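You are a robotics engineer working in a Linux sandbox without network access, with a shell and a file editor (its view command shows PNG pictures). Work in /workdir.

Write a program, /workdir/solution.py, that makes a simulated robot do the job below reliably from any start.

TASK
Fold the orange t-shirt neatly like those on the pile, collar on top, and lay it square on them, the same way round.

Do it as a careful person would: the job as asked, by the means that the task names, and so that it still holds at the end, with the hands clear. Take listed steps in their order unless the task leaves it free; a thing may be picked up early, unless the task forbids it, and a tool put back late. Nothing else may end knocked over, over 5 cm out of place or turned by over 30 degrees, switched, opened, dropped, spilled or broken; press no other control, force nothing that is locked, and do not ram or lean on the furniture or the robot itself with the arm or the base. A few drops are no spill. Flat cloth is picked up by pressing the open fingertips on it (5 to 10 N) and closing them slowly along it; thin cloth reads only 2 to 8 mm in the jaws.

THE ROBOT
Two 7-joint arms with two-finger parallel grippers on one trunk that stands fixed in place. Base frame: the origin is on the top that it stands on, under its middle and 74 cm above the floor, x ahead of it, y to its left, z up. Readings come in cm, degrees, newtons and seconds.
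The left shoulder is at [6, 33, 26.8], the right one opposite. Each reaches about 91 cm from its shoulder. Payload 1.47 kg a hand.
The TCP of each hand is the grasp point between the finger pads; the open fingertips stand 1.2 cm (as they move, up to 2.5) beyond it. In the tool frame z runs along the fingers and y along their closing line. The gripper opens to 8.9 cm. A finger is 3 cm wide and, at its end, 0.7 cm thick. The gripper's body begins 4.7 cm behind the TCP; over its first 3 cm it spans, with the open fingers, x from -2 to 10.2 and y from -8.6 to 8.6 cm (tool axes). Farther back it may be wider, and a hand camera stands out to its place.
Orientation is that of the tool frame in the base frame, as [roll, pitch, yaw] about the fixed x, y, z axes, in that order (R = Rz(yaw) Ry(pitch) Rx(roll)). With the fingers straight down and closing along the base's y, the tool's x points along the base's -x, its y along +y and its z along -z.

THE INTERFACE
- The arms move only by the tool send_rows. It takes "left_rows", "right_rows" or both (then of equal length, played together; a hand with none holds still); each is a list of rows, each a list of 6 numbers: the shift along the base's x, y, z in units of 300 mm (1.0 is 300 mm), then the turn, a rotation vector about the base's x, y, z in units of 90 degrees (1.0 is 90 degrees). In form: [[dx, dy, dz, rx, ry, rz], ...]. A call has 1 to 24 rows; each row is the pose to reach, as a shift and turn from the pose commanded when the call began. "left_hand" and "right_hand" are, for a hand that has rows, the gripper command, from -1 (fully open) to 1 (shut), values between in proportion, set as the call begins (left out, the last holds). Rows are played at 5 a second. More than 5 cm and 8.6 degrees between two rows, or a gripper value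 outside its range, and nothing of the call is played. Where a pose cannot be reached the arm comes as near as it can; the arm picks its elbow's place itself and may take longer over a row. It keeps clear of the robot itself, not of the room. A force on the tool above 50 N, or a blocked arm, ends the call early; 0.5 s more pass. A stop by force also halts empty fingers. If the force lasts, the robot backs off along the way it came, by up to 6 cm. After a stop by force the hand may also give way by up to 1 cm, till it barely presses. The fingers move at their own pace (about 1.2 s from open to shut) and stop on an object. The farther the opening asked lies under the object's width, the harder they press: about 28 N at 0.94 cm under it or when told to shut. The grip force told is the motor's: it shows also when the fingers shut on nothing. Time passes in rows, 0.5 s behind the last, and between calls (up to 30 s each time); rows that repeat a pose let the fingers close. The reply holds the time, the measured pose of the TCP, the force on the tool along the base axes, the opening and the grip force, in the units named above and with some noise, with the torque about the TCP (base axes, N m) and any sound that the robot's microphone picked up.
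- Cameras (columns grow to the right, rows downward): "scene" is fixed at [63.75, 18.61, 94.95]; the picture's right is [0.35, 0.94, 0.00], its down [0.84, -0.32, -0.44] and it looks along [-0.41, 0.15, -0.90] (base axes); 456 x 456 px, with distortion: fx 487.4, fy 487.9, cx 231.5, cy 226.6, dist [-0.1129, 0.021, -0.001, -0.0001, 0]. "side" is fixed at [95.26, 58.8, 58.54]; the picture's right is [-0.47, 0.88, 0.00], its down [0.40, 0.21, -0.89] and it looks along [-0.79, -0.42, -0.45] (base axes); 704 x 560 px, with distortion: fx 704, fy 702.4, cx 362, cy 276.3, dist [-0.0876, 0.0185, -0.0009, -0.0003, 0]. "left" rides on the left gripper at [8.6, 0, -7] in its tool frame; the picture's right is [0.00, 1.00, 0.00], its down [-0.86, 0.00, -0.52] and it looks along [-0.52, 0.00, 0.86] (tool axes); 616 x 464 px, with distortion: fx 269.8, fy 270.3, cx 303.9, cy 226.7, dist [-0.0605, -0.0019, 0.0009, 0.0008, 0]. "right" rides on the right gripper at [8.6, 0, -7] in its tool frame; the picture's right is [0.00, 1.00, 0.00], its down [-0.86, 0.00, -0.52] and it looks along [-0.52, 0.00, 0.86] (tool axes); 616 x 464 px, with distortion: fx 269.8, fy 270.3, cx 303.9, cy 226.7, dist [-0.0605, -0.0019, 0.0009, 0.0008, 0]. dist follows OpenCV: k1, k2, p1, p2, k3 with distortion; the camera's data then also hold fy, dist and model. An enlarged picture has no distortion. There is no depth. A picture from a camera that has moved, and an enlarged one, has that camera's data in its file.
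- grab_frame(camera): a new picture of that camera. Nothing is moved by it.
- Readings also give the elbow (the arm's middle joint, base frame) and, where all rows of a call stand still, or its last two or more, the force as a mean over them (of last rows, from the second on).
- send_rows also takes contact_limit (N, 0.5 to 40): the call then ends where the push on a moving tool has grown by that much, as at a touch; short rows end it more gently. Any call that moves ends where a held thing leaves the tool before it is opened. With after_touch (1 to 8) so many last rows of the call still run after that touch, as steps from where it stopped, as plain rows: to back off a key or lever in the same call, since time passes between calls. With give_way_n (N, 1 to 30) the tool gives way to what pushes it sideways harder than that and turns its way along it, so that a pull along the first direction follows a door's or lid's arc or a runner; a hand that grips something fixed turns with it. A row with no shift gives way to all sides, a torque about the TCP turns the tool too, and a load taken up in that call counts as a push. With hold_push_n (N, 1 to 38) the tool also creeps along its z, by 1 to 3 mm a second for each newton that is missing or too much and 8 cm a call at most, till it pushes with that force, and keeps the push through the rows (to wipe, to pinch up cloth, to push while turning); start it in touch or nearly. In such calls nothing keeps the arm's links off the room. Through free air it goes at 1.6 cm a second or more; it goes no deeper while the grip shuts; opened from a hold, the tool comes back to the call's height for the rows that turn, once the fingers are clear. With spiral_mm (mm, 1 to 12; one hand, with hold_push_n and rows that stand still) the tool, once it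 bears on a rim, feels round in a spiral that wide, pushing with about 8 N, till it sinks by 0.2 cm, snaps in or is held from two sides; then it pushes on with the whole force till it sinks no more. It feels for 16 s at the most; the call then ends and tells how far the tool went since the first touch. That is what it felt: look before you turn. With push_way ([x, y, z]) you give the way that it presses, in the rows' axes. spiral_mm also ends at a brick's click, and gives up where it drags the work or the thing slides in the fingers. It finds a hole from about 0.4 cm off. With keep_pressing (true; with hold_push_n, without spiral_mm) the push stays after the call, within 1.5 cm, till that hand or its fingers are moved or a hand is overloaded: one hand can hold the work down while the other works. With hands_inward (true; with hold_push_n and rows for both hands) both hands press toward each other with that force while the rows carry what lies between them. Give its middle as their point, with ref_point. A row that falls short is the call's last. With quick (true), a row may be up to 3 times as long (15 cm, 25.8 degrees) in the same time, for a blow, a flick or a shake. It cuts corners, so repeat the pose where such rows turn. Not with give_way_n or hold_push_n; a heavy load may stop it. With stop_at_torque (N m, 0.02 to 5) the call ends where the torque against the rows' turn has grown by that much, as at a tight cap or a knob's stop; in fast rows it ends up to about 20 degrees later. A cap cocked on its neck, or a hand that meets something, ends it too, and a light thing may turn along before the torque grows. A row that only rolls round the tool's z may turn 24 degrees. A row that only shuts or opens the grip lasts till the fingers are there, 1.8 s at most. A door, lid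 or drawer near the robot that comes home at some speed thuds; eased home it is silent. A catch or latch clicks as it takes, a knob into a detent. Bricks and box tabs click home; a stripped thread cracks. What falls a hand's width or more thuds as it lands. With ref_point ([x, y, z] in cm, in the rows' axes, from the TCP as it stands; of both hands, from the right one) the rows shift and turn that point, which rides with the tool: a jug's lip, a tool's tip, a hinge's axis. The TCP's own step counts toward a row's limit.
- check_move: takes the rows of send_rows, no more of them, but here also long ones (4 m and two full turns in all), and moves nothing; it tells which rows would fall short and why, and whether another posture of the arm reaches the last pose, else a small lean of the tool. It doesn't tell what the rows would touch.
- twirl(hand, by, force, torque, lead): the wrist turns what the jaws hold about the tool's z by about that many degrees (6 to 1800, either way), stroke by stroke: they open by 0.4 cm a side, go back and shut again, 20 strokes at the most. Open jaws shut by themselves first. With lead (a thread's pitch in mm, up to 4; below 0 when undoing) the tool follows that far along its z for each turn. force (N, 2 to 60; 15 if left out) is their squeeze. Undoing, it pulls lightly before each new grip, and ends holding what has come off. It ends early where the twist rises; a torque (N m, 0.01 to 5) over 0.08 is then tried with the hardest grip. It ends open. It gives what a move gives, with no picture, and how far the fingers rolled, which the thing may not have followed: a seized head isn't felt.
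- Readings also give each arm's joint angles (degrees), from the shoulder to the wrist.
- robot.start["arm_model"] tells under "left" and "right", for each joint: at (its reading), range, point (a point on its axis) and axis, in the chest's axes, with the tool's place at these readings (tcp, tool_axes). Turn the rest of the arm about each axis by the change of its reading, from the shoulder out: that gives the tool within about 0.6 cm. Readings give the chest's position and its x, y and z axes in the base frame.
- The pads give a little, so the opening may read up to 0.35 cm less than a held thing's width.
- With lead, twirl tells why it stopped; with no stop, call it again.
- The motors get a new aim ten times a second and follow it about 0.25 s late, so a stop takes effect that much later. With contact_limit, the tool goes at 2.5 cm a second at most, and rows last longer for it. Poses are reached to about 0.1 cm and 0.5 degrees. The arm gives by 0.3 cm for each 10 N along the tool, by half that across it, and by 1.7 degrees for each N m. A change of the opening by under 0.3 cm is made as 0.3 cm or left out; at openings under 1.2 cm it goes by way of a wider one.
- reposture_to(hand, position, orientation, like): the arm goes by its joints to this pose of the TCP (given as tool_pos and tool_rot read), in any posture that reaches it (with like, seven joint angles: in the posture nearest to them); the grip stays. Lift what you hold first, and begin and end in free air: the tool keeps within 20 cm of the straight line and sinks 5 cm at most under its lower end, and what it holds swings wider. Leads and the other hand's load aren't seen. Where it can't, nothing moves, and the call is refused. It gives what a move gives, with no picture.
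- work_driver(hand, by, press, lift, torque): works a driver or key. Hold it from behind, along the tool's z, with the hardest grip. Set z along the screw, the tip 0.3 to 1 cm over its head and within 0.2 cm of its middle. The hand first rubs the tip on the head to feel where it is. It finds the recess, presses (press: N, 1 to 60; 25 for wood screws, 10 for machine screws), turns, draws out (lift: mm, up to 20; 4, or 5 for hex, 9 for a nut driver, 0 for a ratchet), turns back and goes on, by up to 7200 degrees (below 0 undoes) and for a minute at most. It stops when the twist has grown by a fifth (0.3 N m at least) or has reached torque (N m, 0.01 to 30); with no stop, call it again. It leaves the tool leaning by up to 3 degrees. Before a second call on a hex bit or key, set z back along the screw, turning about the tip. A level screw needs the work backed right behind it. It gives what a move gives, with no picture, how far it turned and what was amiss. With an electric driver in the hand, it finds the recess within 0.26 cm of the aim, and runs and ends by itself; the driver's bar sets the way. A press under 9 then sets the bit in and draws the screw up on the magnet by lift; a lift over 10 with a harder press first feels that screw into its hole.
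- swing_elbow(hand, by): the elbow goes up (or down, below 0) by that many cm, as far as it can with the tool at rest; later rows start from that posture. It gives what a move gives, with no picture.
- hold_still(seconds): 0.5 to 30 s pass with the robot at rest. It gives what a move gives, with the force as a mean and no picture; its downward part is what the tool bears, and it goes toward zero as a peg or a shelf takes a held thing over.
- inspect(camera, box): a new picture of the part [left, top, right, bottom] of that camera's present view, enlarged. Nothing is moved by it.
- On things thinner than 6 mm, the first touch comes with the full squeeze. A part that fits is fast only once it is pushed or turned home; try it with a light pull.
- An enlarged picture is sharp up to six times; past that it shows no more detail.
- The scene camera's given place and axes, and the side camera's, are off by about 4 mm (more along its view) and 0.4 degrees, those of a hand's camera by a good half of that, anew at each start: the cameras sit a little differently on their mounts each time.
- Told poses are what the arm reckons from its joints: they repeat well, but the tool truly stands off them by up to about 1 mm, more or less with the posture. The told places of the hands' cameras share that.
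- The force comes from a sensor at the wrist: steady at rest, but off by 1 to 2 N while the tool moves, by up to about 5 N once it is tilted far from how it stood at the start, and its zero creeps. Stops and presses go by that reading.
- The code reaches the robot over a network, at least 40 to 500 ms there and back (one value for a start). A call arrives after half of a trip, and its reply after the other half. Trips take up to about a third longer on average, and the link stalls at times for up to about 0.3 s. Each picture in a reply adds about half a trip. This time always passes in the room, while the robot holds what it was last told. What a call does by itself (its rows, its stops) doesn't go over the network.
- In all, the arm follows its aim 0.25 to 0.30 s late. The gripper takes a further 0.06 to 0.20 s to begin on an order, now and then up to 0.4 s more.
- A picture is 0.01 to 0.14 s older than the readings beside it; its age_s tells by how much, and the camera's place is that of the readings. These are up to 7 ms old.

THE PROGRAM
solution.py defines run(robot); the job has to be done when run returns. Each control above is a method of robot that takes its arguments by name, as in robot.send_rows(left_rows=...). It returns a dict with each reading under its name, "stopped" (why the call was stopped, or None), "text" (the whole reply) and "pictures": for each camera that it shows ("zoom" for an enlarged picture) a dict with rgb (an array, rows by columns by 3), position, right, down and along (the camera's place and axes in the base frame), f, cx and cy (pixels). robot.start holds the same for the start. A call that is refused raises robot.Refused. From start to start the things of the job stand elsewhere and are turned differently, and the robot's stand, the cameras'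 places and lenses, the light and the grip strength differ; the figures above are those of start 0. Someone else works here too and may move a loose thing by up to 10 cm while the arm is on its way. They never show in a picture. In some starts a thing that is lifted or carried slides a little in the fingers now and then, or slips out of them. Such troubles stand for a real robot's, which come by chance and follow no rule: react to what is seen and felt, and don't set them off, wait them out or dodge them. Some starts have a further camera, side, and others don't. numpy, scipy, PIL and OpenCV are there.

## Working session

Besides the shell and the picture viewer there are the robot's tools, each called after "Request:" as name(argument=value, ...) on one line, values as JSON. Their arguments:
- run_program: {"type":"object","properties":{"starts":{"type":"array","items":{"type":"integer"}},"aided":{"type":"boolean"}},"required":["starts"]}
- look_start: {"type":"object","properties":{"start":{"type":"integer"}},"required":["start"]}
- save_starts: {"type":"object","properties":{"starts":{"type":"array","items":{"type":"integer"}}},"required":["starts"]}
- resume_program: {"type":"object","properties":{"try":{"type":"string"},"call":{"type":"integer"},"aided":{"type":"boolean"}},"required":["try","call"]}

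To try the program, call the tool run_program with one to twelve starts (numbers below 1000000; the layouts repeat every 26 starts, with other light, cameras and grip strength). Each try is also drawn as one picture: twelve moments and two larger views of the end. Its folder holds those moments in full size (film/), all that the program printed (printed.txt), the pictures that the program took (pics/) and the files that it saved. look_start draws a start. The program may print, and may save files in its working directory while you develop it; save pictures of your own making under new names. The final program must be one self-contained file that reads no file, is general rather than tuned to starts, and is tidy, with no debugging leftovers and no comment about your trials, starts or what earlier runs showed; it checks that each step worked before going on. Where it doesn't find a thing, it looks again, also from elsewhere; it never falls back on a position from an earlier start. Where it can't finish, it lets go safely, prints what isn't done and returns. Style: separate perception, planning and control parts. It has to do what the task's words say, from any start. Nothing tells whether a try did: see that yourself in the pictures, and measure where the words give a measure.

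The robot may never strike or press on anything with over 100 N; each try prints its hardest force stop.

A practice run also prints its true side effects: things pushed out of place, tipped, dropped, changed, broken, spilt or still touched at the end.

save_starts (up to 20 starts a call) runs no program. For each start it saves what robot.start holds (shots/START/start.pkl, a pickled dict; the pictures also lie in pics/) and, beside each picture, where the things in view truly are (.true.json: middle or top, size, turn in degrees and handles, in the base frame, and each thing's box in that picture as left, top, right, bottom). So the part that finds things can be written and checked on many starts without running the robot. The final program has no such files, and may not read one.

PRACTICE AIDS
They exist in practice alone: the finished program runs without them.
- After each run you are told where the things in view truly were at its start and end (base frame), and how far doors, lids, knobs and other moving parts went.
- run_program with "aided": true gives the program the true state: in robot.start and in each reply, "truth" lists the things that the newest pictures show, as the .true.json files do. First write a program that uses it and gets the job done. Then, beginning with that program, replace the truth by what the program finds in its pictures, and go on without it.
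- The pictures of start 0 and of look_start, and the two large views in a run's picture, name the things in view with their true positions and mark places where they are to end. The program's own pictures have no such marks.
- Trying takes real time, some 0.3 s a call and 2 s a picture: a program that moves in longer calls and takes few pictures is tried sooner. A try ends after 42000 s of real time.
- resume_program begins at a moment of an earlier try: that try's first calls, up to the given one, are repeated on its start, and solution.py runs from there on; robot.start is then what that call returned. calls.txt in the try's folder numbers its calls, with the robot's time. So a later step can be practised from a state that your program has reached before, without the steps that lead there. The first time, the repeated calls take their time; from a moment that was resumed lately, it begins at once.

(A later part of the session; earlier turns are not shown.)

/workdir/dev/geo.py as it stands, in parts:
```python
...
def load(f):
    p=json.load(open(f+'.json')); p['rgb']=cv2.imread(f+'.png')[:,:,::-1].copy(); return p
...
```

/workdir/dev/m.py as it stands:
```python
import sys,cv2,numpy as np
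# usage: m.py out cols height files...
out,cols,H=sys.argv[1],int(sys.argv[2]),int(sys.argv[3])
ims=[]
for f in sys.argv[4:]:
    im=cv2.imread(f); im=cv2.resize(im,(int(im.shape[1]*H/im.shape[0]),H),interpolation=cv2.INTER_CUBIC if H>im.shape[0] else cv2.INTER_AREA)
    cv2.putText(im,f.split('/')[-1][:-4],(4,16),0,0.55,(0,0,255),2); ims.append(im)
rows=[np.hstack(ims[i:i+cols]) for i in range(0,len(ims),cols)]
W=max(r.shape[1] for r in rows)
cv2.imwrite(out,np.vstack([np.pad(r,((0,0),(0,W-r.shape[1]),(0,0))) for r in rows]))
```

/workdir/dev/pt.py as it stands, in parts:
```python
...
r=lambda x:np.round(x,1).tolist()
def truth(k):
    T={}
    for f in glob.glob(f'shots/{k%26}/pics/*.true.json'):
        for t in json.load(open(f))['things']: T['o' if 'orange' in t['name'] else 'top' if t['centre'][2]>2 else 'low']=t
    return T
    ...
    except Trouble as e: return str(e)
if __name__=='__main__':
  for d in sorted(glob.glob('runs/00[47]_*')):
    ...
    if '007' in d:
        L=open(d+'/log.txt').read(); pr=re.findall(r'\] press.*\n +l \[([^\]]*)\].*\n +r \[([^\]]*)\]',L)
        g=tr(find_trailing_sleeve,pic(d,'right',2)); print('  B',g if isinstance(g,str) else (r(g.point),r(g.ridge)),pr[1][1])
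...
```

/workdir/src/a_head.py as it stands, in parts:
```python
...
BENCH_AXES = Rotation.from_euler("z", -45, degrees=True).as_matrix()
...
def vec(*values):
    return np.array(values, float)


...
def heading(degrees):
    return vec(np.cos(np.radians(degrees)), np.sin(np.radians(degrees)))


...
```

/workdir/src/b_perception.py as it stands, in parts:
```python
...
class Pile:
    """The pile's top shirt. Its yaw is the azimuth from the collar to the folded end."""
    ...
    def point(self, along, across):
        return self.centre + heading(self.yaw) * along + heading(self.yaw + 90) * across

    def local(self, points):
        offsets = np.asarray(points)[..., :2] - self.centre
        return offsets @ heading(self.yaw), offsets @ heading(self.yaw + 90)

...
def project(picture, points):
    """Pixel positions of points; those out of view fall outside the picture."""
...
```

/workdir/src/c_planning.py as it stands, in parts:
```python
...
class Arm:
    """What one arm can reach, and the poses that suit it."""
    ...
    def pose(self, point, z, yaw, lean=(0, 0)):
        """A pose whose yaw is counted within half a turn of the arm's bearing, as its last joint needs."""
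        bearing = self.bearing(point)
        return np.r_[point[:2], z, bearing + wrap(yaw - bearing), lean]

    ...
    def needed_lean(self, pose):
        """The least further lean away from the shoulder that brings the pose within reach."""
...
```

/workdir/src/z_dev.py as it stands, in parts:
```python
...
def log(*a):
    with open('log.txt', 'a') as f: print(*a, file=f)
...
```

View /workdir/out/a.png

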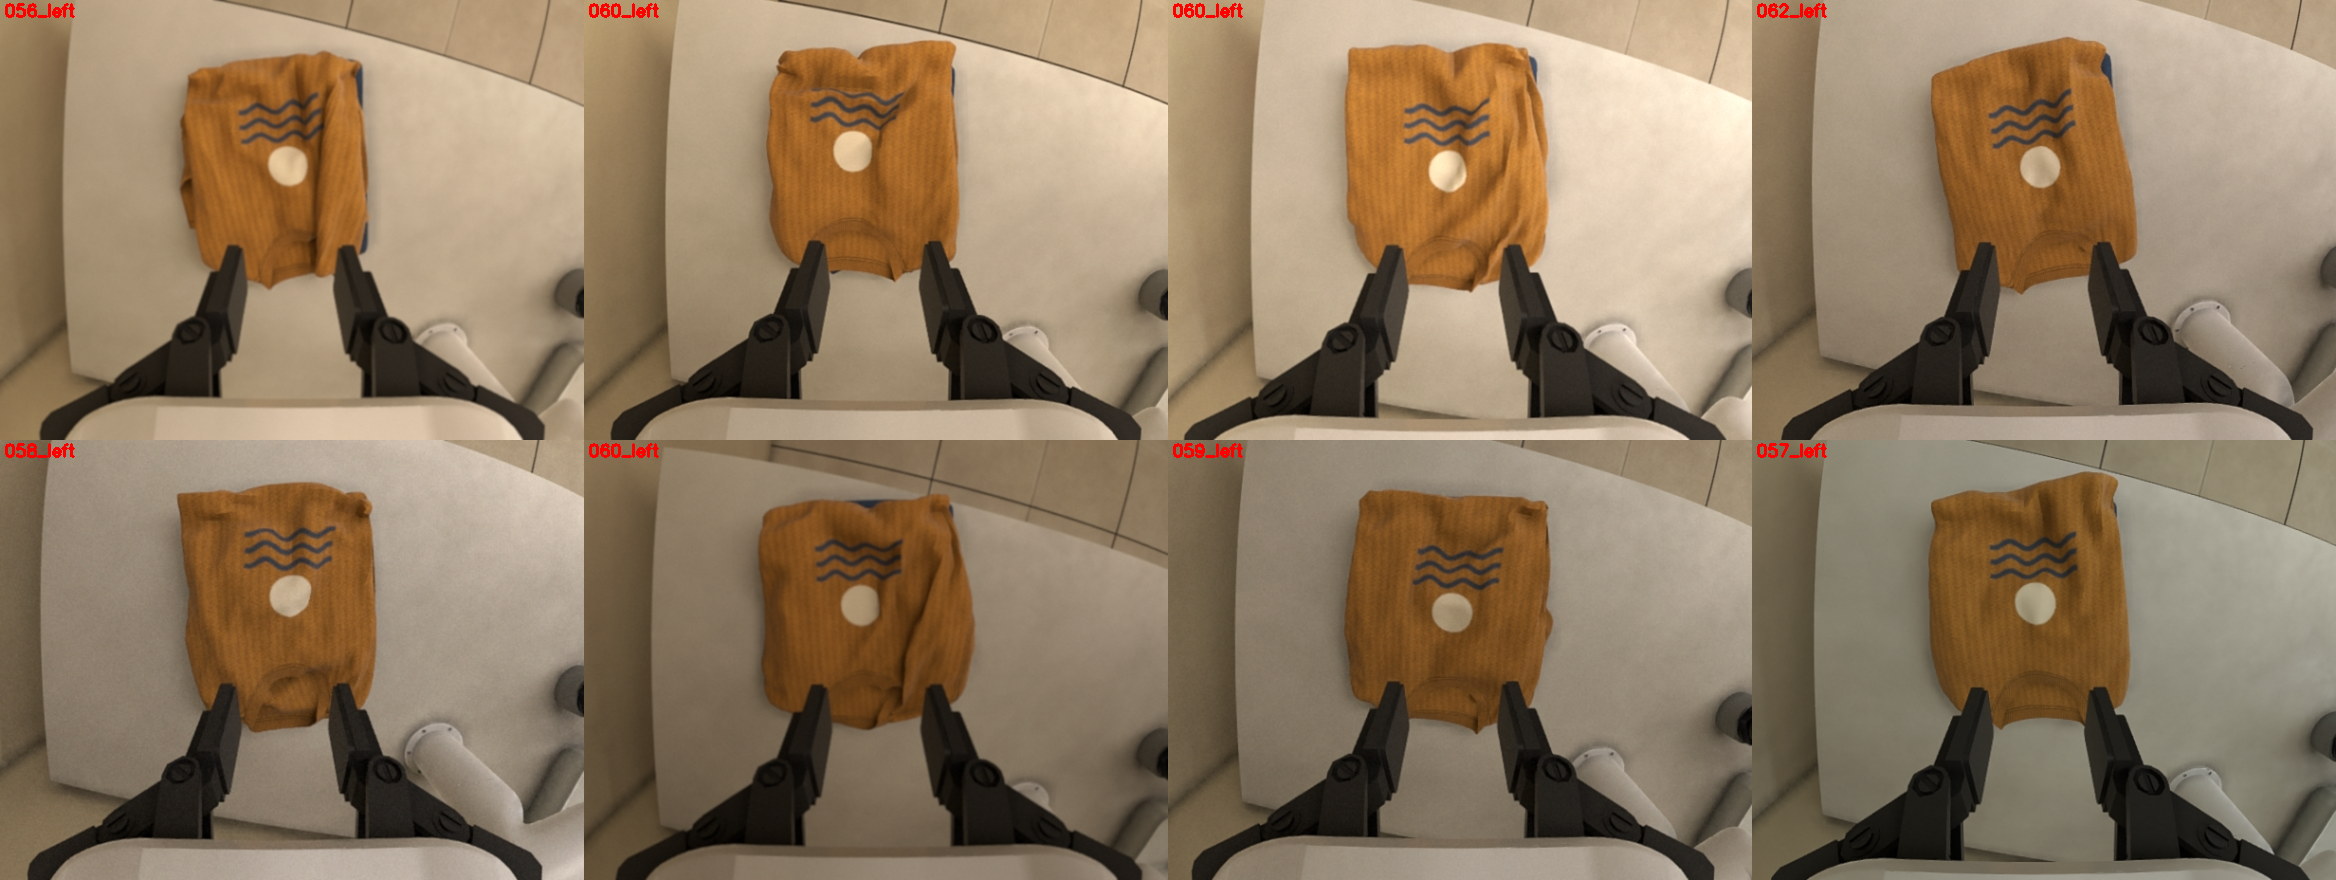

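```bash
cd /workdir && cat > dev/fin.py <<'E'
# ortho view of the last left picture in the pile's own frame, with the true pile outline: fin.py round [index] starts...
import sys,re; sys.path.insert(0,'dev')
from pt import *
def view(d,idx,S=11,z=5.0):
    f=sorted(glob.glob(f'{d}/pics/*_left.png'))[idx]; p=geo.load(f[:-4]); L=[l for l in open(d+'/log.txt') if 'look left' in l]
    l=L[idx if idx<0 else idx-1]; m=re.search(r'top \[([-\d.]+),([-\d.]+)\] (-?\d+)',l)
    if m: P=Pile(vec(float(m[1]),float(m[2])),float(m[3]),28.6,37.2)
    else:
        m=re.findall(r'PILE \[([-\d.]+), ?([-\d.]+)\] (-?[\d.]+)',open(d+'/log.txt').read())[-1]; P=Pile(vec(float(m[0]),float(m[1])),float(m[2]),28.6,37.2)
    a,c=np.meshgrid(np.arange(-25,25,1/S),np.arange(-21,21,1/S),indexing='ij')
    pts=P.centre+a[...,None]*heading(P.yaw)+c[...,None]*heading(P.yaw+90)
    col,row=project(p,np.concatenate([pts,np.full(a.shape+(1,),z)],-1)); im=cv2.remap(p['rgb'],col,row,cv2.INTER_CUBIC)
    im=np.clip(im.astype(float)*215/np.percentile(im[...,0],97),0,255).astype(np.uint8)[:,:,::-1].copy()
    for g,cl in((0,(255,80,0)),(2.5,(0,0,255))): cv2.rectangle(im,(int((21-14.3-g)*S),int((25-18.6-g)*S)),(int((21+14.3+g)*S),int((25+18.6+g)*S)),cl,1)
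    m=re.search(r'own (\[\[.*\]\]) neck (\[[^\]]*\])',l)
    if m:
        for q in eval(m[1])+[eval(m[2])]:
            x,y=P.local(np.array(q)); cv2.circle(im,(int((y+21)*S),int((x+25)*S)),4,(0,255,0),1)
    cv2.putText(im,d[5:],(4,14),0,.5,(0,0,0),1); return im
if __name__=='__main__':
    idx=int(sys.argv[2]); ds=[f'runs/{sys.argv[1]}_start{k}' for k in sys.argv[3:]] or sorted(glob.glob(f'runs/{sys.argv[1]}_*'))
    I=[]
    for d in ds:
        try: I.append(view(d,idx))
        except Exception as e: print(d,e)
    n=4 if len(I)>6 else 3
    while len(I)%n: I.append(I[0]*0)
    cv2.imwrite('out/a.png',np.vstack([np.hstack(I[i:i+n]) for i in range(0,len(I),n)]))
E
python3 dev/fin.py 011 6 0 3 5 13 17 9 7 16; cp out/a.png out/b.png; ls runs/011_start*/pics/*_side.png | tr '\n' ' '
```

```text
runs/011_start0/pics/000_side.png runs/011_start0/pics/045_side.png runs/011_start0/pics/048_side.png runs/011_start0/pics/054_side.png runs/011_start13/pics/000_side.png runs/011_start13/pics/051_side.png runs/011_start13/pics/054_side.png runs/011_start13/pics/060_side.png runs/011_start16/pics/000_side.png runs/011_start16/pics/046_side.png runs/011_start16/pics/049_side.png runs/011_start16/pics/055_side.png runs/011_start17/pics/000_side.png runs/011_start17/pics/047_side.png runs/011_start17/pics/050_side.png runs/011_start17/pics/056_side.png runs/011_start3/pics/000_side.png runs/011_start3/pics/049_side.png runs/011_start3/pics/052_side.png runs/011_start3/pics/058_side.png runs/011_start5/pics/000_side.png runs/011_start5/pics/048_side.png runs/011_start5/pics/052_side.png runs/011_start5/pics/058_side.png runs/011_start7/pics/000_side.png runs/011_start7/pics/048_side.png runs/011_start7/pics/051_side.png runs/011_start7/pics/057_side.png runs/011_start9/pics/000_side.png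 runs/011_start9/pics/049_side.png runs/011_start9/pics/052_side.png runs/011_start9/pics/058_side.png 
```

View /workdir/out/b.png

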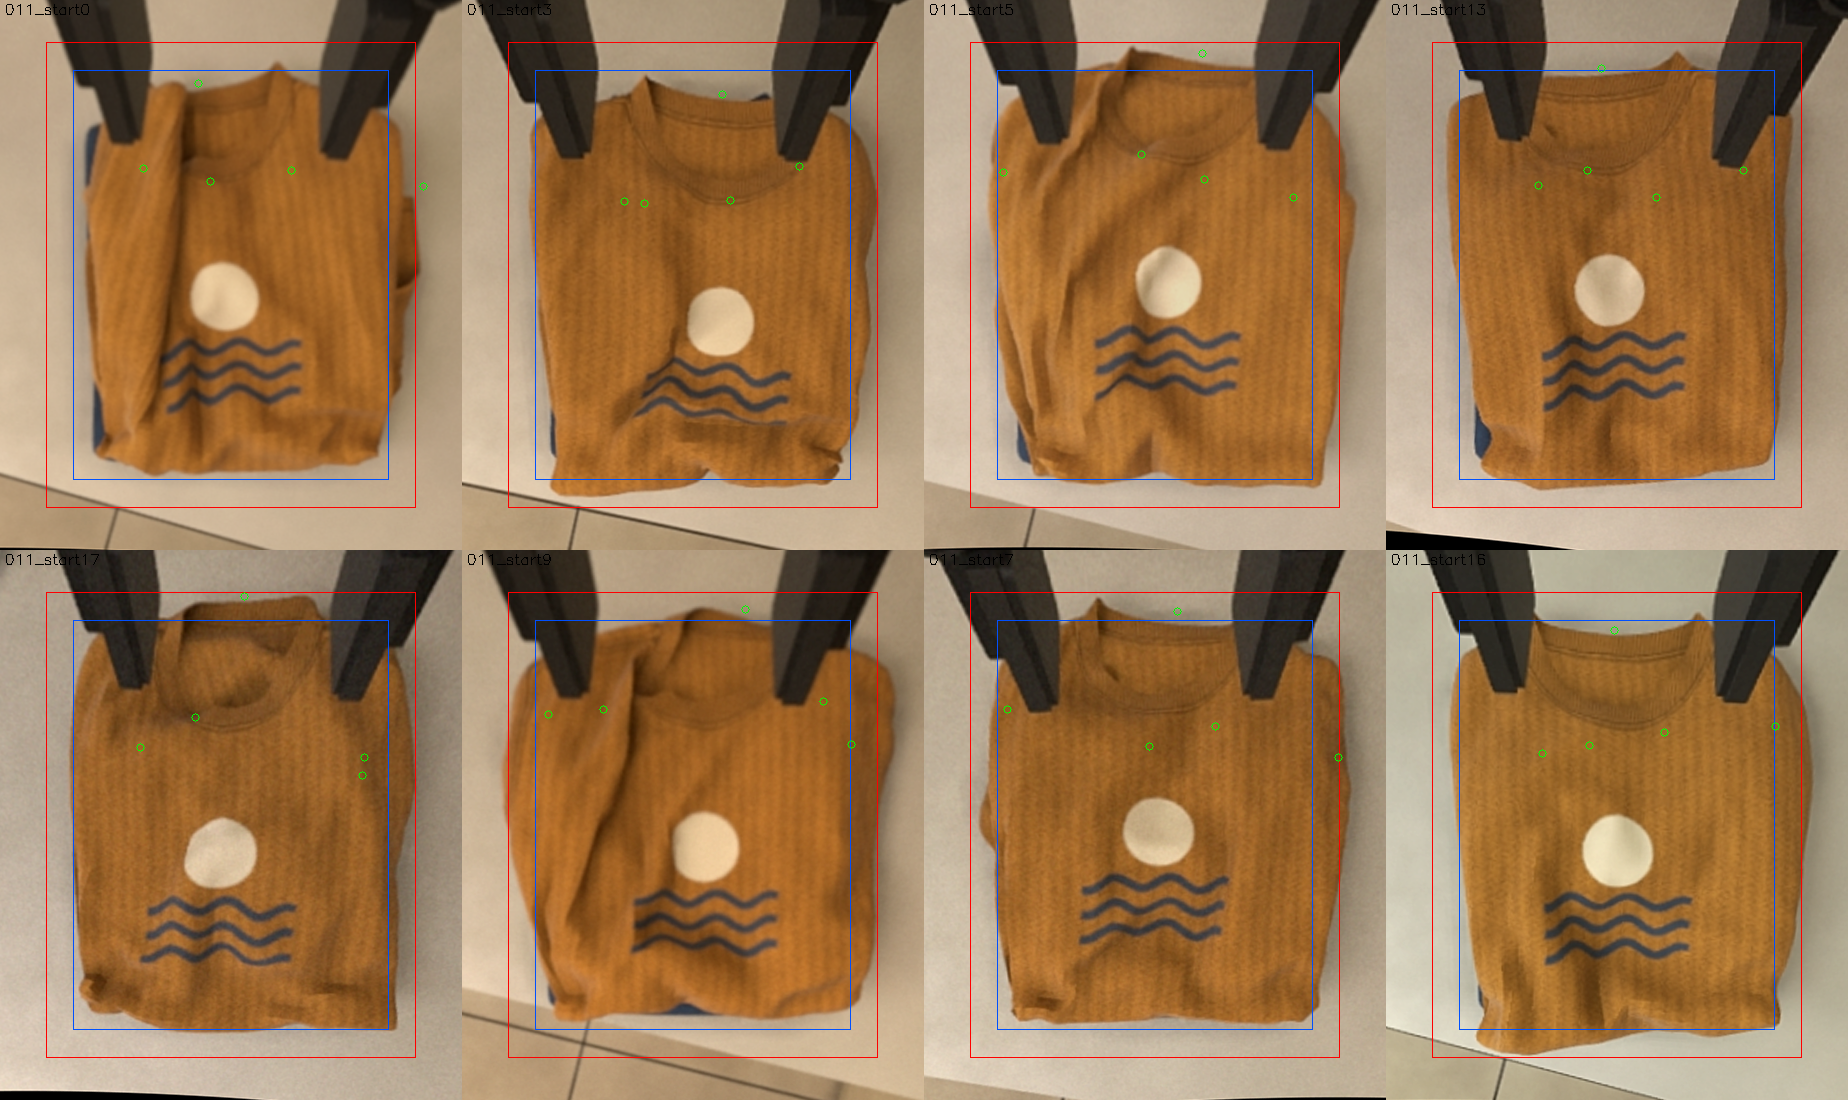

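```bash
cd /workdir && python3 - <<'E'
import glob,cv2,numpy as np
R=[]
for k in (0,3,5,13,17,9,7,16):
    f=sorted(glob.glob(f'runs/011_start{k}/pics/*_side.png')); l=sorted(glob.glob(f'runs/011_start{k}/pics/*_left.png'))[5]
    a=cv2.imread(f[1]); b=cv2.imread(l)
    a=cv2.resize(a[0:480,0:400],(300,360)); b=cv2.resize(b[40:400,150:450],(300,360))
    im=np.hstack([a,b]); im=np.clip(im*1.35,0,255).astype(np.uint8); cv2.putText(im,str(k),(4,20),0,.7,(0,0,255),2); R.append(im)
cv2.imwrite('out/a.png',np.vstack([np.hstack(R[i:i+3]+[R[0]*0]*(3-len(R[i:i+3]))) for i in (0,3,6)]))
E
tail -12 runs/011_start17/log.txt | cut -c1-260
```

```text
t=82.9 take_strip/pinch | l [7.8,43.7,5.7] L0 off0.3 F[0.2,-0.6,-0.6] w0.49 el-18 | r [29.8,44.2,5.5] L0 off0.2 F[0.4,0.4,-0.1] w0.65 el36 
t=86.0 lay_on_pile | l [7.9,38.8,42.0] L0 off0.2 F[0.0,-0.3,-0.9] w0.49 el-28 | r [29.9,39.1,41.8] L6 off0.3 F[0.1,0.5,-0.4] w0.65 el32 
t=90.1 lay_on_pile | l [-17.1,70.8,42.0] L0 off0.2 F[0.2,-0.5,-0.6] w0.49 el-21 | r [-11.7,49.9,41.7] L48 off0.3 F[0.1,0.7,-0.4] w0.61 el20 
   look left  own [[-7.6,52.6,16.7],[-15.2,71.9,12.9],[-15.8,72.5,15.9],[-14.7,57.1,15.0]] neck [-15.1,60.2,4.0] top 43.9 top [2.4,64.2] 15 low [0.9,64.1] 12
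   > track_pile Pile [1.8, 64.4] 14.4 27.6x35.1
t=95.0 lay_on_pile | l [14.5,78.6,8.0] L0 off0.2 F[-0.8,-0.6,0.2] w0.49 el-3 | r [20.0,57.8,7.8] L20 off0.2 F[-0.9,0.4,1.4] w0.61 el29 
t=99.4 lay_on_pile/release | l [-0.4,63.0,36.9] L17 off0.2 F[-0.1,-0.5,0.0] w4.48 el-28 | r [30.0,9.9,35.9] L0 off0.2 F[0.4,0.8,0.2] w4.52 el20 
   look left  own [[-2.3,54.4,4.3],[-6.7,74.3,4.6],[-5.0,74.6,5.4],[-6.2,58.6,4.7]] neck [-18.0,60.0,4.6] top 9.5 top [2.4,64.2] 15 low [0.9,64.1] 12
   > overhangs FAILED the folded shirt is not wholly in view
   > plan_return 16.8 -26.8
t=102.9 return_pile/push_pile | l [0.7,57.9,31.7] L13 off0.0 F[0.0,-0.6,-0.1] w8.89 el-41 stopped in row 3 (left hand): the arm was blocked (forearm on something outside); the commanded pose is now the measured one
real 5513
```

View /workdir/out/a.png

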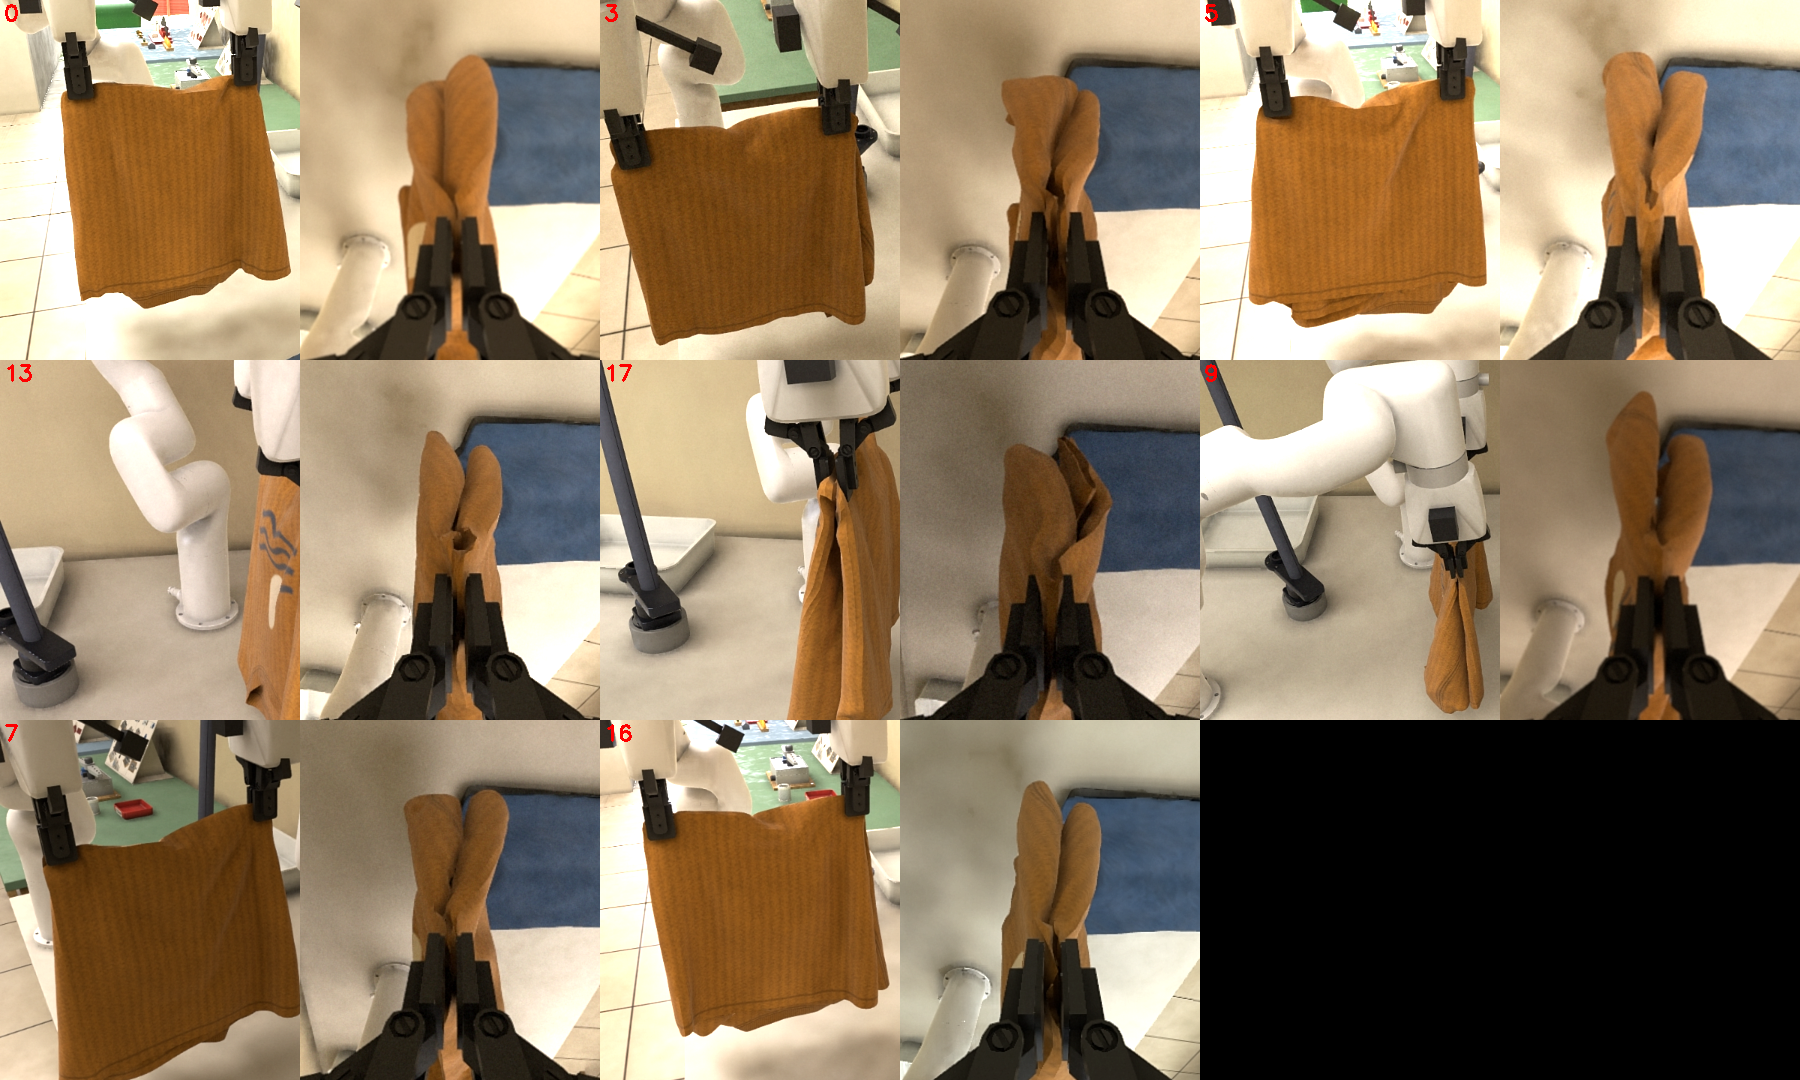

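```bash
cd /workdir && for s in 0 3 5 13 17 9 7 16; do grep "look left" runs/011_start$s/log.txt | tail -1 | sed 's/.*neck/neck/' ; done; ls runs/011_start3/film; python3 - <<'E'
import glob,cv2,numpy as np
R=[]
for k in (3,13,17,7,16,5):
    f=sorted(glob.glob(f'runs/011_start{k}/pics/*_side.png'))[-1]; a=cv2.imread(f); print(k,a.shape)
    R.append(cv2.resize(a,(600,477)))
cv2.imwrite('out/a.png',np.vstack([np.hstack(R[:3]),np.hstack(R[3:])]))
E
```

```text
neck [-9.3,78.8,4.1] top 9.6 top [8.1,82.0] 1 low [6.3,82.1] 0
neck [-4.8,80.3,4.1] top 8.1 top [11.0,75.1] -9 low [9.4,76.0] -10
neck [-10.2,73.7,3.5] top 8.6 top [10.3,71.8] 6 low [9.1,71.2] 4
neck [-15.6,71.1,3.9] top 8.4 top [2.3,76.9] 14 low [0.8,76.6] 13
neck [-18.0,60.0,4.6] top 9.5 top [2.4,64.2] 15 low [0.9,64.1] 12
neck [-7.9,79.6,3.7] top 8.5 top [12.0,80.5] 15 low [10.5,80.0] 12
neck [-11.2,76.6,3.2] top 8.0 top [7.6,71.8] -8 low [5.9,72.5] -10
neck [-6.8,81.6,4.1] top 9.0 top [10.5,78.3] -11 low [9.8,78.6] -12
00_0s.png
01_16s.png
02_29s.png
03_35s.png
04_50s.png
05_62s.png
06_74s.png
07_90s.png
08_96s.png
09_101s.png
10_112s.png
11_121s.png
3 (560, 704, 3)
13 (560, 704, 3)
17 (560, 704, 3)
7 (560, 704, 3)
16 (560, 704, 3)
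5 (560, 704, 3)
```

View /workdir/runs/011_start16/film.png

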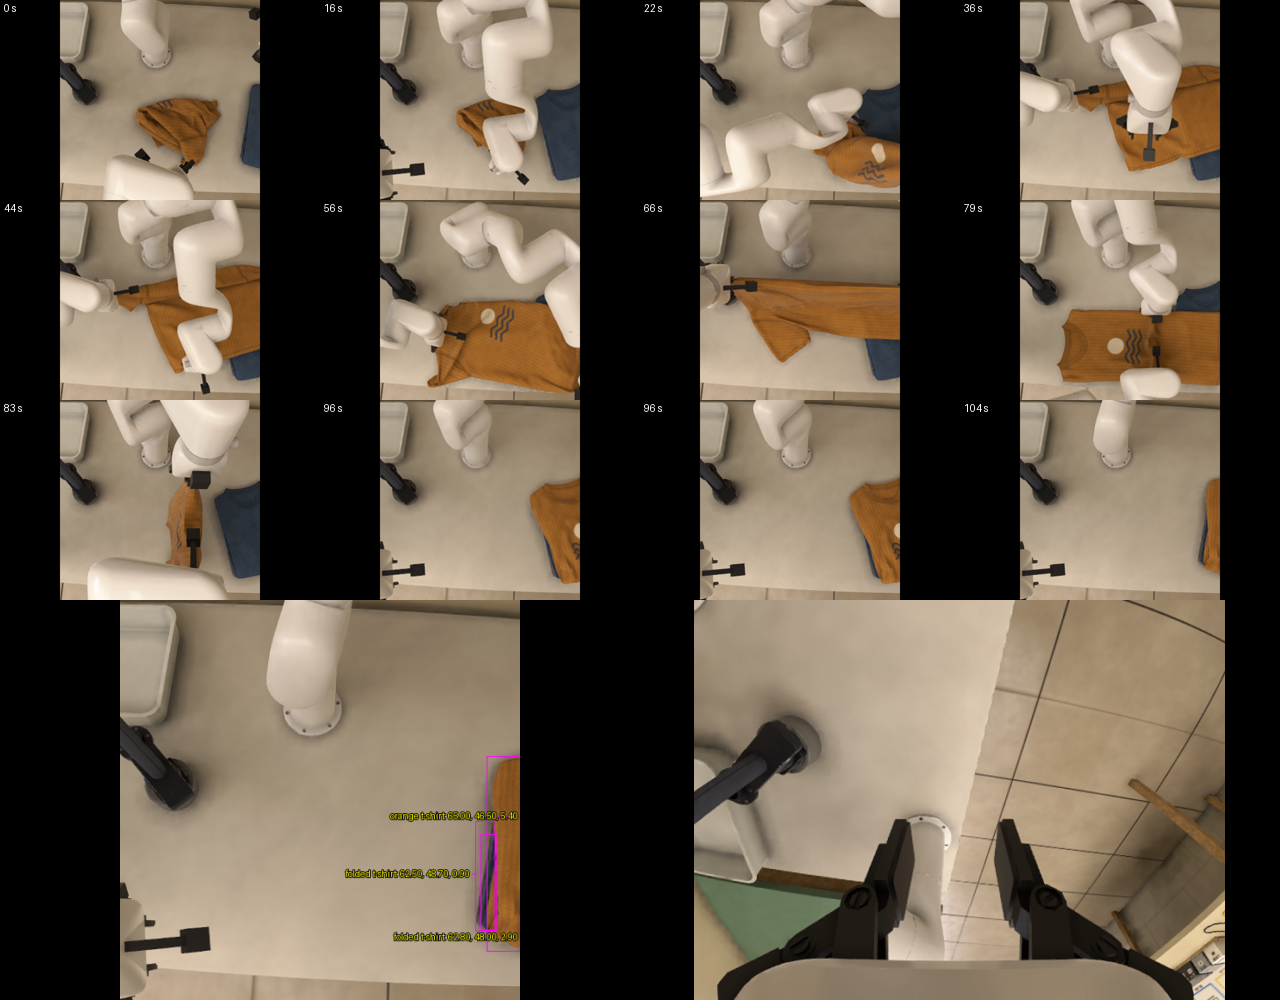

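```bash
cd /workdir && for s in 0 5 9 3 13 17 7 16; do echo "$s: $(grep 'lay_on_pile |' runs/011_start$s/log.txt | sed 's/.*| r/r/; s/ el.*//; s/off[0-9.]* //' | tr '\n' '|')"; done; python3 - <<'E'
import glob,cv2,numpy as np
R=[]
for k in (0,5,9,3,13,17,7,16):
    f=sorted(glob.glob(f'runs/011_start{k}/pics/*_scene.png'))[2]; a=cv2.imread(f)[60:400,230:456]
    f=sorted(glob.glob(f'runs/011_start{k}/pics/*_side.png'))[2]; b=cv2.imread(f)[:,250:]
    im=np.hstack([a,cv2.resize(b,(276,340))]); im=np.clip(im*1.35,0,255).astype(np.uint8); cv2.putText(im,str(k),(4,20),0,.7,(0,0,255),2); R.append(im)
cv2.imwrite('out/a.png',np.vstack([np.hstack(R[:4]),np.hstack(R[4:])]))
E
```

```text
0: r [30.1,38.2,43.5] L6 F[0.1,0.3,-1.2] w0.41|r [-3.2,53.7,43.5] L48 F[-0.3,0.3,-1.3] w0.36|r [28.7,63.0,8.0] L35 F[0.3,-0.1,-0.2] w0.36|
5: r [30.4,38.4,43.4] L7 F[-0.1,0.2,-0.7] w0.48|r [-3.4,54.7,43.5] L51 F[-0.1,-0.1,-1.3] w0.44|r [28.9,62.4,8.0] L32 F[-1.1,-0.3,1.3] w0.48|
9: r [31.5,37.6,44.5] L7 F[0.4,0.3,0.0] w0.36|r [0.3,53.6,44.4] L46 F[0.4,0.4,-0.3] w0.32|r [33.2,62.0,7.9] L32 F[-0.1,-0.5,0.7] w0.32|
3: r [31.3,37.9,41.5] L4 F[0.3,0.0,-0.9] w0.78|r [-3.5,52.3,41.5] L44 F[0.0,-0.1,-1.4] w0.7|r [28.9,59.7,8.0] L24 F[-1.7,-0.1,1.7] w0.7|
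13: r [30.0,38.3,43.4] L7 F[0.2,0.5,-0.8] w0.47|r [-8.0,51.8,43.4] L50 F[0.2,0.4,-1.3] w0.43|r [23.8,63.0,7.8] L36 F[-0.6,-0.3,0.5] w0.43|
17: r [29.9,39.1,41.8] L6 F[0.1,0.5,-0.4] w0.65|r [-11.7,49.9,41.7] L48 F[0.1,0.7,-0.4] w0.61|r [20.0,57.8,7.8] L20 F[-0.9,0.4,1.4] w0.61|
7: r [32.0,38.7,43.9] L8 F[-0.1,0.1,-0.7] w0.4|r [-7.5,50.5,43.9] L46 F[-0.6,0.6,-0.8] w0.4|r [25.2,55.5,8.0] L13 F[-0.6,0.4,0.1] w0.4|
16: r [30.8,39.1,43.5] L8 F[0.2,0.8,-1.0] w0.61|r [-2.8,53.7,43.4] L48 F[0.1,1.1,-1.5] w0.47|r [29.6,62.0,8.0] L31 F[-0.4,0.6,0.3] w0.47|
```

View /workdir/out/a.png

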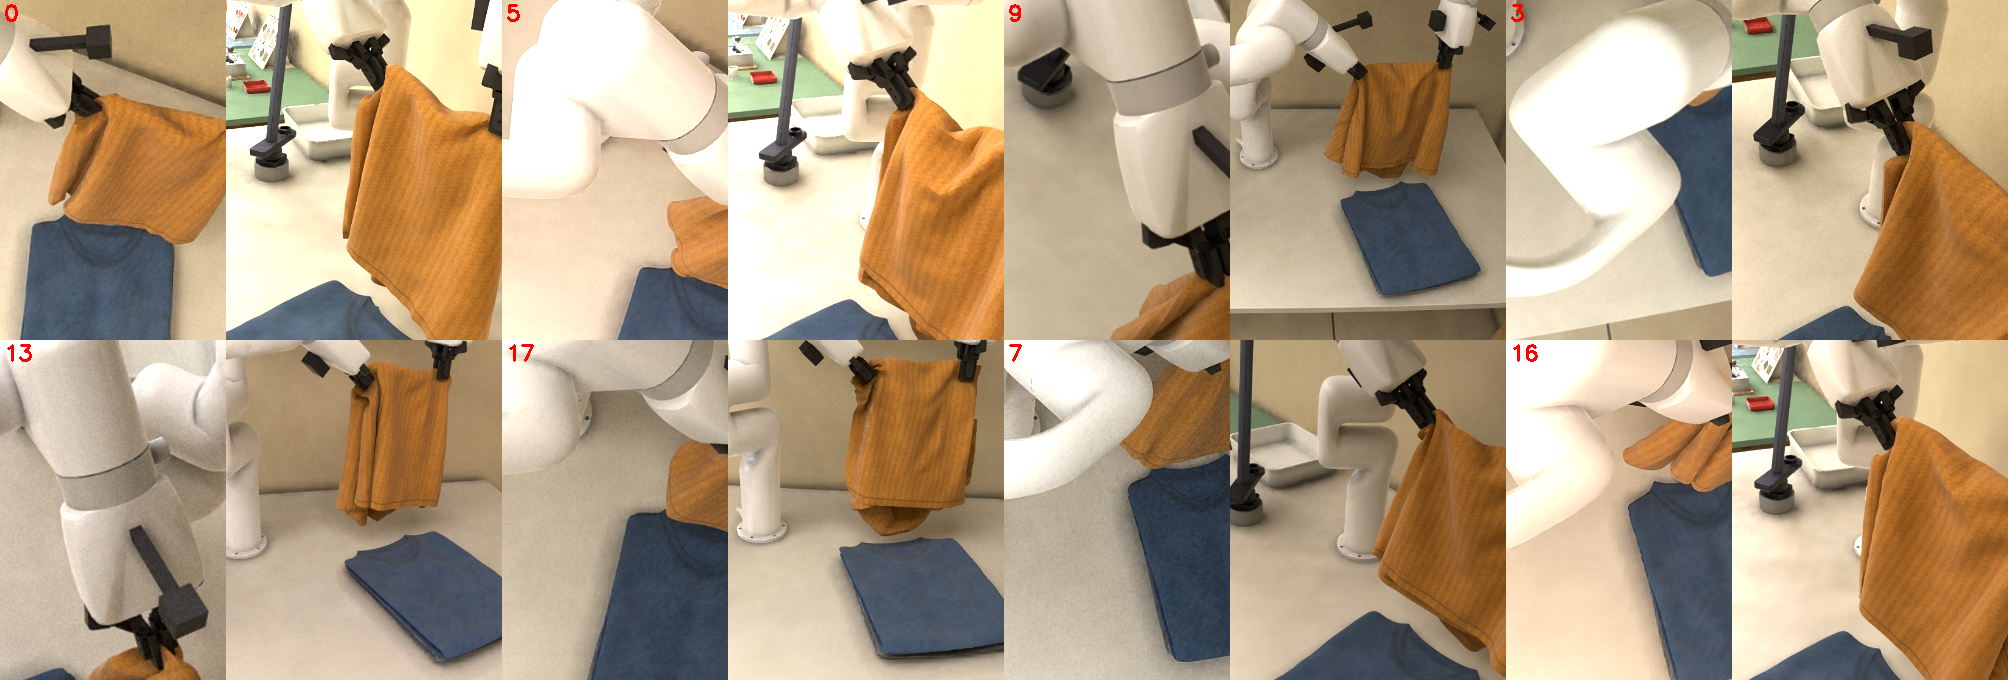

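```bash
cd /workdir && cat dev/need.py; python3 - <<'E'
import sys; sys.path.insert(0,'dev')
from pt import *
exec(open('src/c_planning.py').read())
R=Arm(vec(27.6,-19.1,26.8))
def leans(p,side=-9.7):
    return [round(float(np.linalg.norm(R.needed_lean(R.pose(p.point(a,side),z,90))))) for a,z in((-17.6,41),(0,27),(16.6,7.9))]
for c in((2,68),(8,68),(13,68),(2,65),(8,65),(13,65),(8,62)):
    print(c,[(y,leans(Pile(vec(*c),y,27.4,35.2))) for y in(6,12,18,24)])
for k in range(26):
    T=truth(k)
    if 'top' in T: print(k,r((BENCH_AXES.T@T['top']['centre'])[:2]),round(T['top']['yaw']-45),r((BENCH_AXES.T@T['o']['centre'])[:2]),end=' | ')
E
```

```text
import json,glob,numpy as np
exec(open('dev/lib1.py').read())
sh=V(27.6,-19.1,26.8)
def stretch(p,R):
    F=p-24.7*R[:,2]-sh; a=F@R[:,2]; return np.hypot(a,np.sqrt(max(F@F-a*a,0))-7.6)
def tilt(p):
    out=unit((p-sh)[:2])
    for t in range(0,91):
        if stretch(p,orient(90,out*t))<=62: return t
    return 99
for k in range(25):
    T={}
    for f in glob.glob(f'shots/{k}/pics/*.true.json'):
        for t in json.load(open(f))['things']:
            T['o' if 'orange' in t['name'] else 'top' if t['centre'][2]>2 else 'low']=t
    c=at(TAB.T@T['top']['centre'],0); a=T['top']['yaw']-45; e=hvec(a); n=hvec(a+90); h=TAB.T@T['o']['centre']
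    out=[]
    for lim in(45,55,65):
        for d in np.arange(0,30,.5):
            if tilt(at(c-n*(d+12)-e*16,40))<=lim and tilt(at(c-n*(d+12)+e*16.5,8))<=min(lim,45): break
        out.append((d,tilt(at(c-n*(d+12)+e*16.5,8))))
    gap=(c-h)@n-14.3-14
    print(k,np.round(c[:2]),round(a),'gap %.0f'%gap,out,'near edge at u=20 after 55: %.0f'%((c-n*(out[1][0]+14.3))[1]+(20-(c-n*(out[1][0]+14.3))[0])*np.tan(np.radians(a))))
(2, 68) [(6, [75, 38, 26]), (12, [63, 38, 32]), (18, [55, 38, 39]), (24, [49, 38, 51])]
(8, 68) [(6, [60, 33, 25]), (12, [53, 33, 31]), (18, [47, 33, 38]), (24, [42, 34, 49])]
(13, 68) [(6, [53, 31, 25]), (12, [47, 31, 31]), (18, [42, 31, 38]), (24, [38, 32, 50])]
(2, 65) [(6, [60, 30, 18]), (12, [53, 30, 23]), (18, [47, 30, 28]), (24, [42, 30, 35])]
(8, 65) [(6, [51, 26, 17]), (12, [45, 26, 22]), (18, [40, 26, 27]), (24, [36, 27, 34])]
(13, 65) [(6, [45, 24, 17]), (12, [40, 24, 22]), (18, [36, 24, 28]), (24, [32, 25, 34])]
(8, 62) [(6, [44, 20, 9]), (12, [39, 20, 14]), (18, [35, 20, 19]), (24, [31, 20, 24])]
0 [7.7, 82.0] 2 [9.1, 39.7] | 1 [9.8, 77.6] 12 [12.0, 32.8] | 2 [6.1, 51.3] -3 [13.1, 13.4] | 3 [10.0, 75.9] -9 [13.9, 37.4] | 4 [2.5, 81.1] 22 [14.7, 40.4] | 5 [10.0, 71.2] 8 [13.1, 35.0] | 6 [10.3, 75.7] -5 [12.6, 40.6] | 7 [6.5, 71.6] -7 [7.9, 35.4] | 8 [5.3, 75.6] 10 [10.2, 37.6] | 9 [11.2, 80.6] 17 [11.0, 37.0] | 10 [1.2, 81.7] 21 [16.0, 41.7] | 11 [11.4, 77.4] 14 [11.0, 40.0] | 12 [11.7, 50.2] 3 [14.4, 14.9] | 13 [1.6, 77.3] 14 [2.3, 43.2] | 14 [3.9, 81.2] 1 [4.7, 37.9] | 15 [6.4, 73.8] -2 [15.5, 38.5] | 16 [10.0, 78.6] -10 [12.2, 38.0] | 17 [1.6, 80.6] -12 [12.0, 40.2] | 18 [11.5, 74.3] -9 [2.7, 39.9] | 19 [11.7, 76.2] 10 [9.9, 39.2] | 20 [13.4, 75.4] 9 [2.1, 42.6] | 21 [12.7, 78.6] 6 [9.9, 37.8] | 22 [8.5, 77.4] -1 [5.7, 39.0] | 23 [9.2,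 80.5] -11 [5.4, 39.1] | 24 [12.2, 77.3] -4 [10.9, 43.7] | 
```

```bash
cd /workdir && ls -d runs/*start2 runs/*start12 2>/dev/null; ls shots/2/pics; python3 - <<'E'
import pickle,numpy as np,sys
sys.path.insert(0,'dev')
from pt import *
for k in range(28):
    s=pickle.load(open(f'shots/{k}/start.pkl','rb')); print(k,r(BENCH_AXES.T@s['left_tool_pos']),r(BENCH_AXES.T@s['right_tool_pos']),'side' in s['pictures'],end=' | ')
E
python3 dev/m.py out/a.png 3 460 shots/2/pics/000_scene.png shots/2/pics/000_left.png shots/2/pics/000_right.png shots/12/pics/000_scene.png shots/12/pics/000_left.png shots/12/pics/000_right.png
```

```text
runs/004_start12
runs/004_start2
runs/005_start2
000_left.json
000_left.png
000_left.true.json
000_right.json
000_right.png
000_right.true.json
000_scene.json
000_scene.png
000_scene.true.json
000_side.json
000_side.png
000_side.true.json
0 [-10.0, 63.3, 36.7] [31.5, 34.0, 33.3] True | 1 [-12.8, 65.0, 36.7] [24.6, 30.4, 30.9] True | 2 [9.2, 45.4, 31.2] [30.9, 24.1, 30.7] True | 3 [-5.8, 57.1, 35.7] [23.9, 31.0, 32.2] True | 4 [-1.4, 60.4, 36.6] [26.3, 38.1, 26.6] True | 5 [-4.3, 64.7, 28.4] [29.3, 35.8, 25.9] True | 6 [-2.4, 65.3, 34.4] [23.5, 31.3, 29.1] True | 7 [-8.0, 56.1, 36.3] [30.5, 34.7, 31.1] True | 8 [-10.1, 58.7, 35.6] [34.0, 36.9, 29.3] True | 9 [-6.9, 63.7, 27.0] [24.4, 30.7, 29.8] True | 10 [-4.1, 63.9, 26.8] [32.2, 33.2, 35.6] True | 11 [-4.7, 53.7, 36.5] [22.7, 31.8, 36.5] True | 12 [13.2, 59.0, 25.9] [42.3, 33.9, 27.1] True | 13 [-5.6, 61.7, 34.4] [24.5, 30.6, 27.6] True | 14 [-8.9, 63.4, 29.0] [32.1, 33.4, 36.6] True | 15 [-11.7, 63.0, 33.7] [22.5, 32.0, 31.3] True | 16 [-9.6, 63.4, 28.8] [31.4, 34.0, 27.7] True | 17 [-1.1, 58.7, 28.3] [26.8, 37.7, 27.7] True | 18 [-8.5, 60.5, 32.8] [23.5, 31.3, 36.5] True | 19 [-7.5, 64.2, 28.6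] [26.4, 38.0, 27.5] True | 20 [-1.1, 61.5, 34.1] [32.2, 33.3, 33.8] True | 21 [-8.9, 65.3, 34.4] [22.5, 32.0, 33.8] True | 22 [-7.8, 63.6, 27.0] [31.9, 33.6, 32.0] True | 23 [-2.0, 54.6, 36.7] [23.2, 31.5, 30.6] True | 24 [-13.2, 62.6, 36.7] [31.2, 34.2, 26.3] True | 25 [-13.6, 64.3, 36.7] [23.9, 30.9, 32.1] True | 26 [-8.9, 63.5, 34.4] [23.7, 31.2, 31.5] True | 27 [-8.3, 59.1, 32.1] [32.0, 33.4, 26.8] True | 
```

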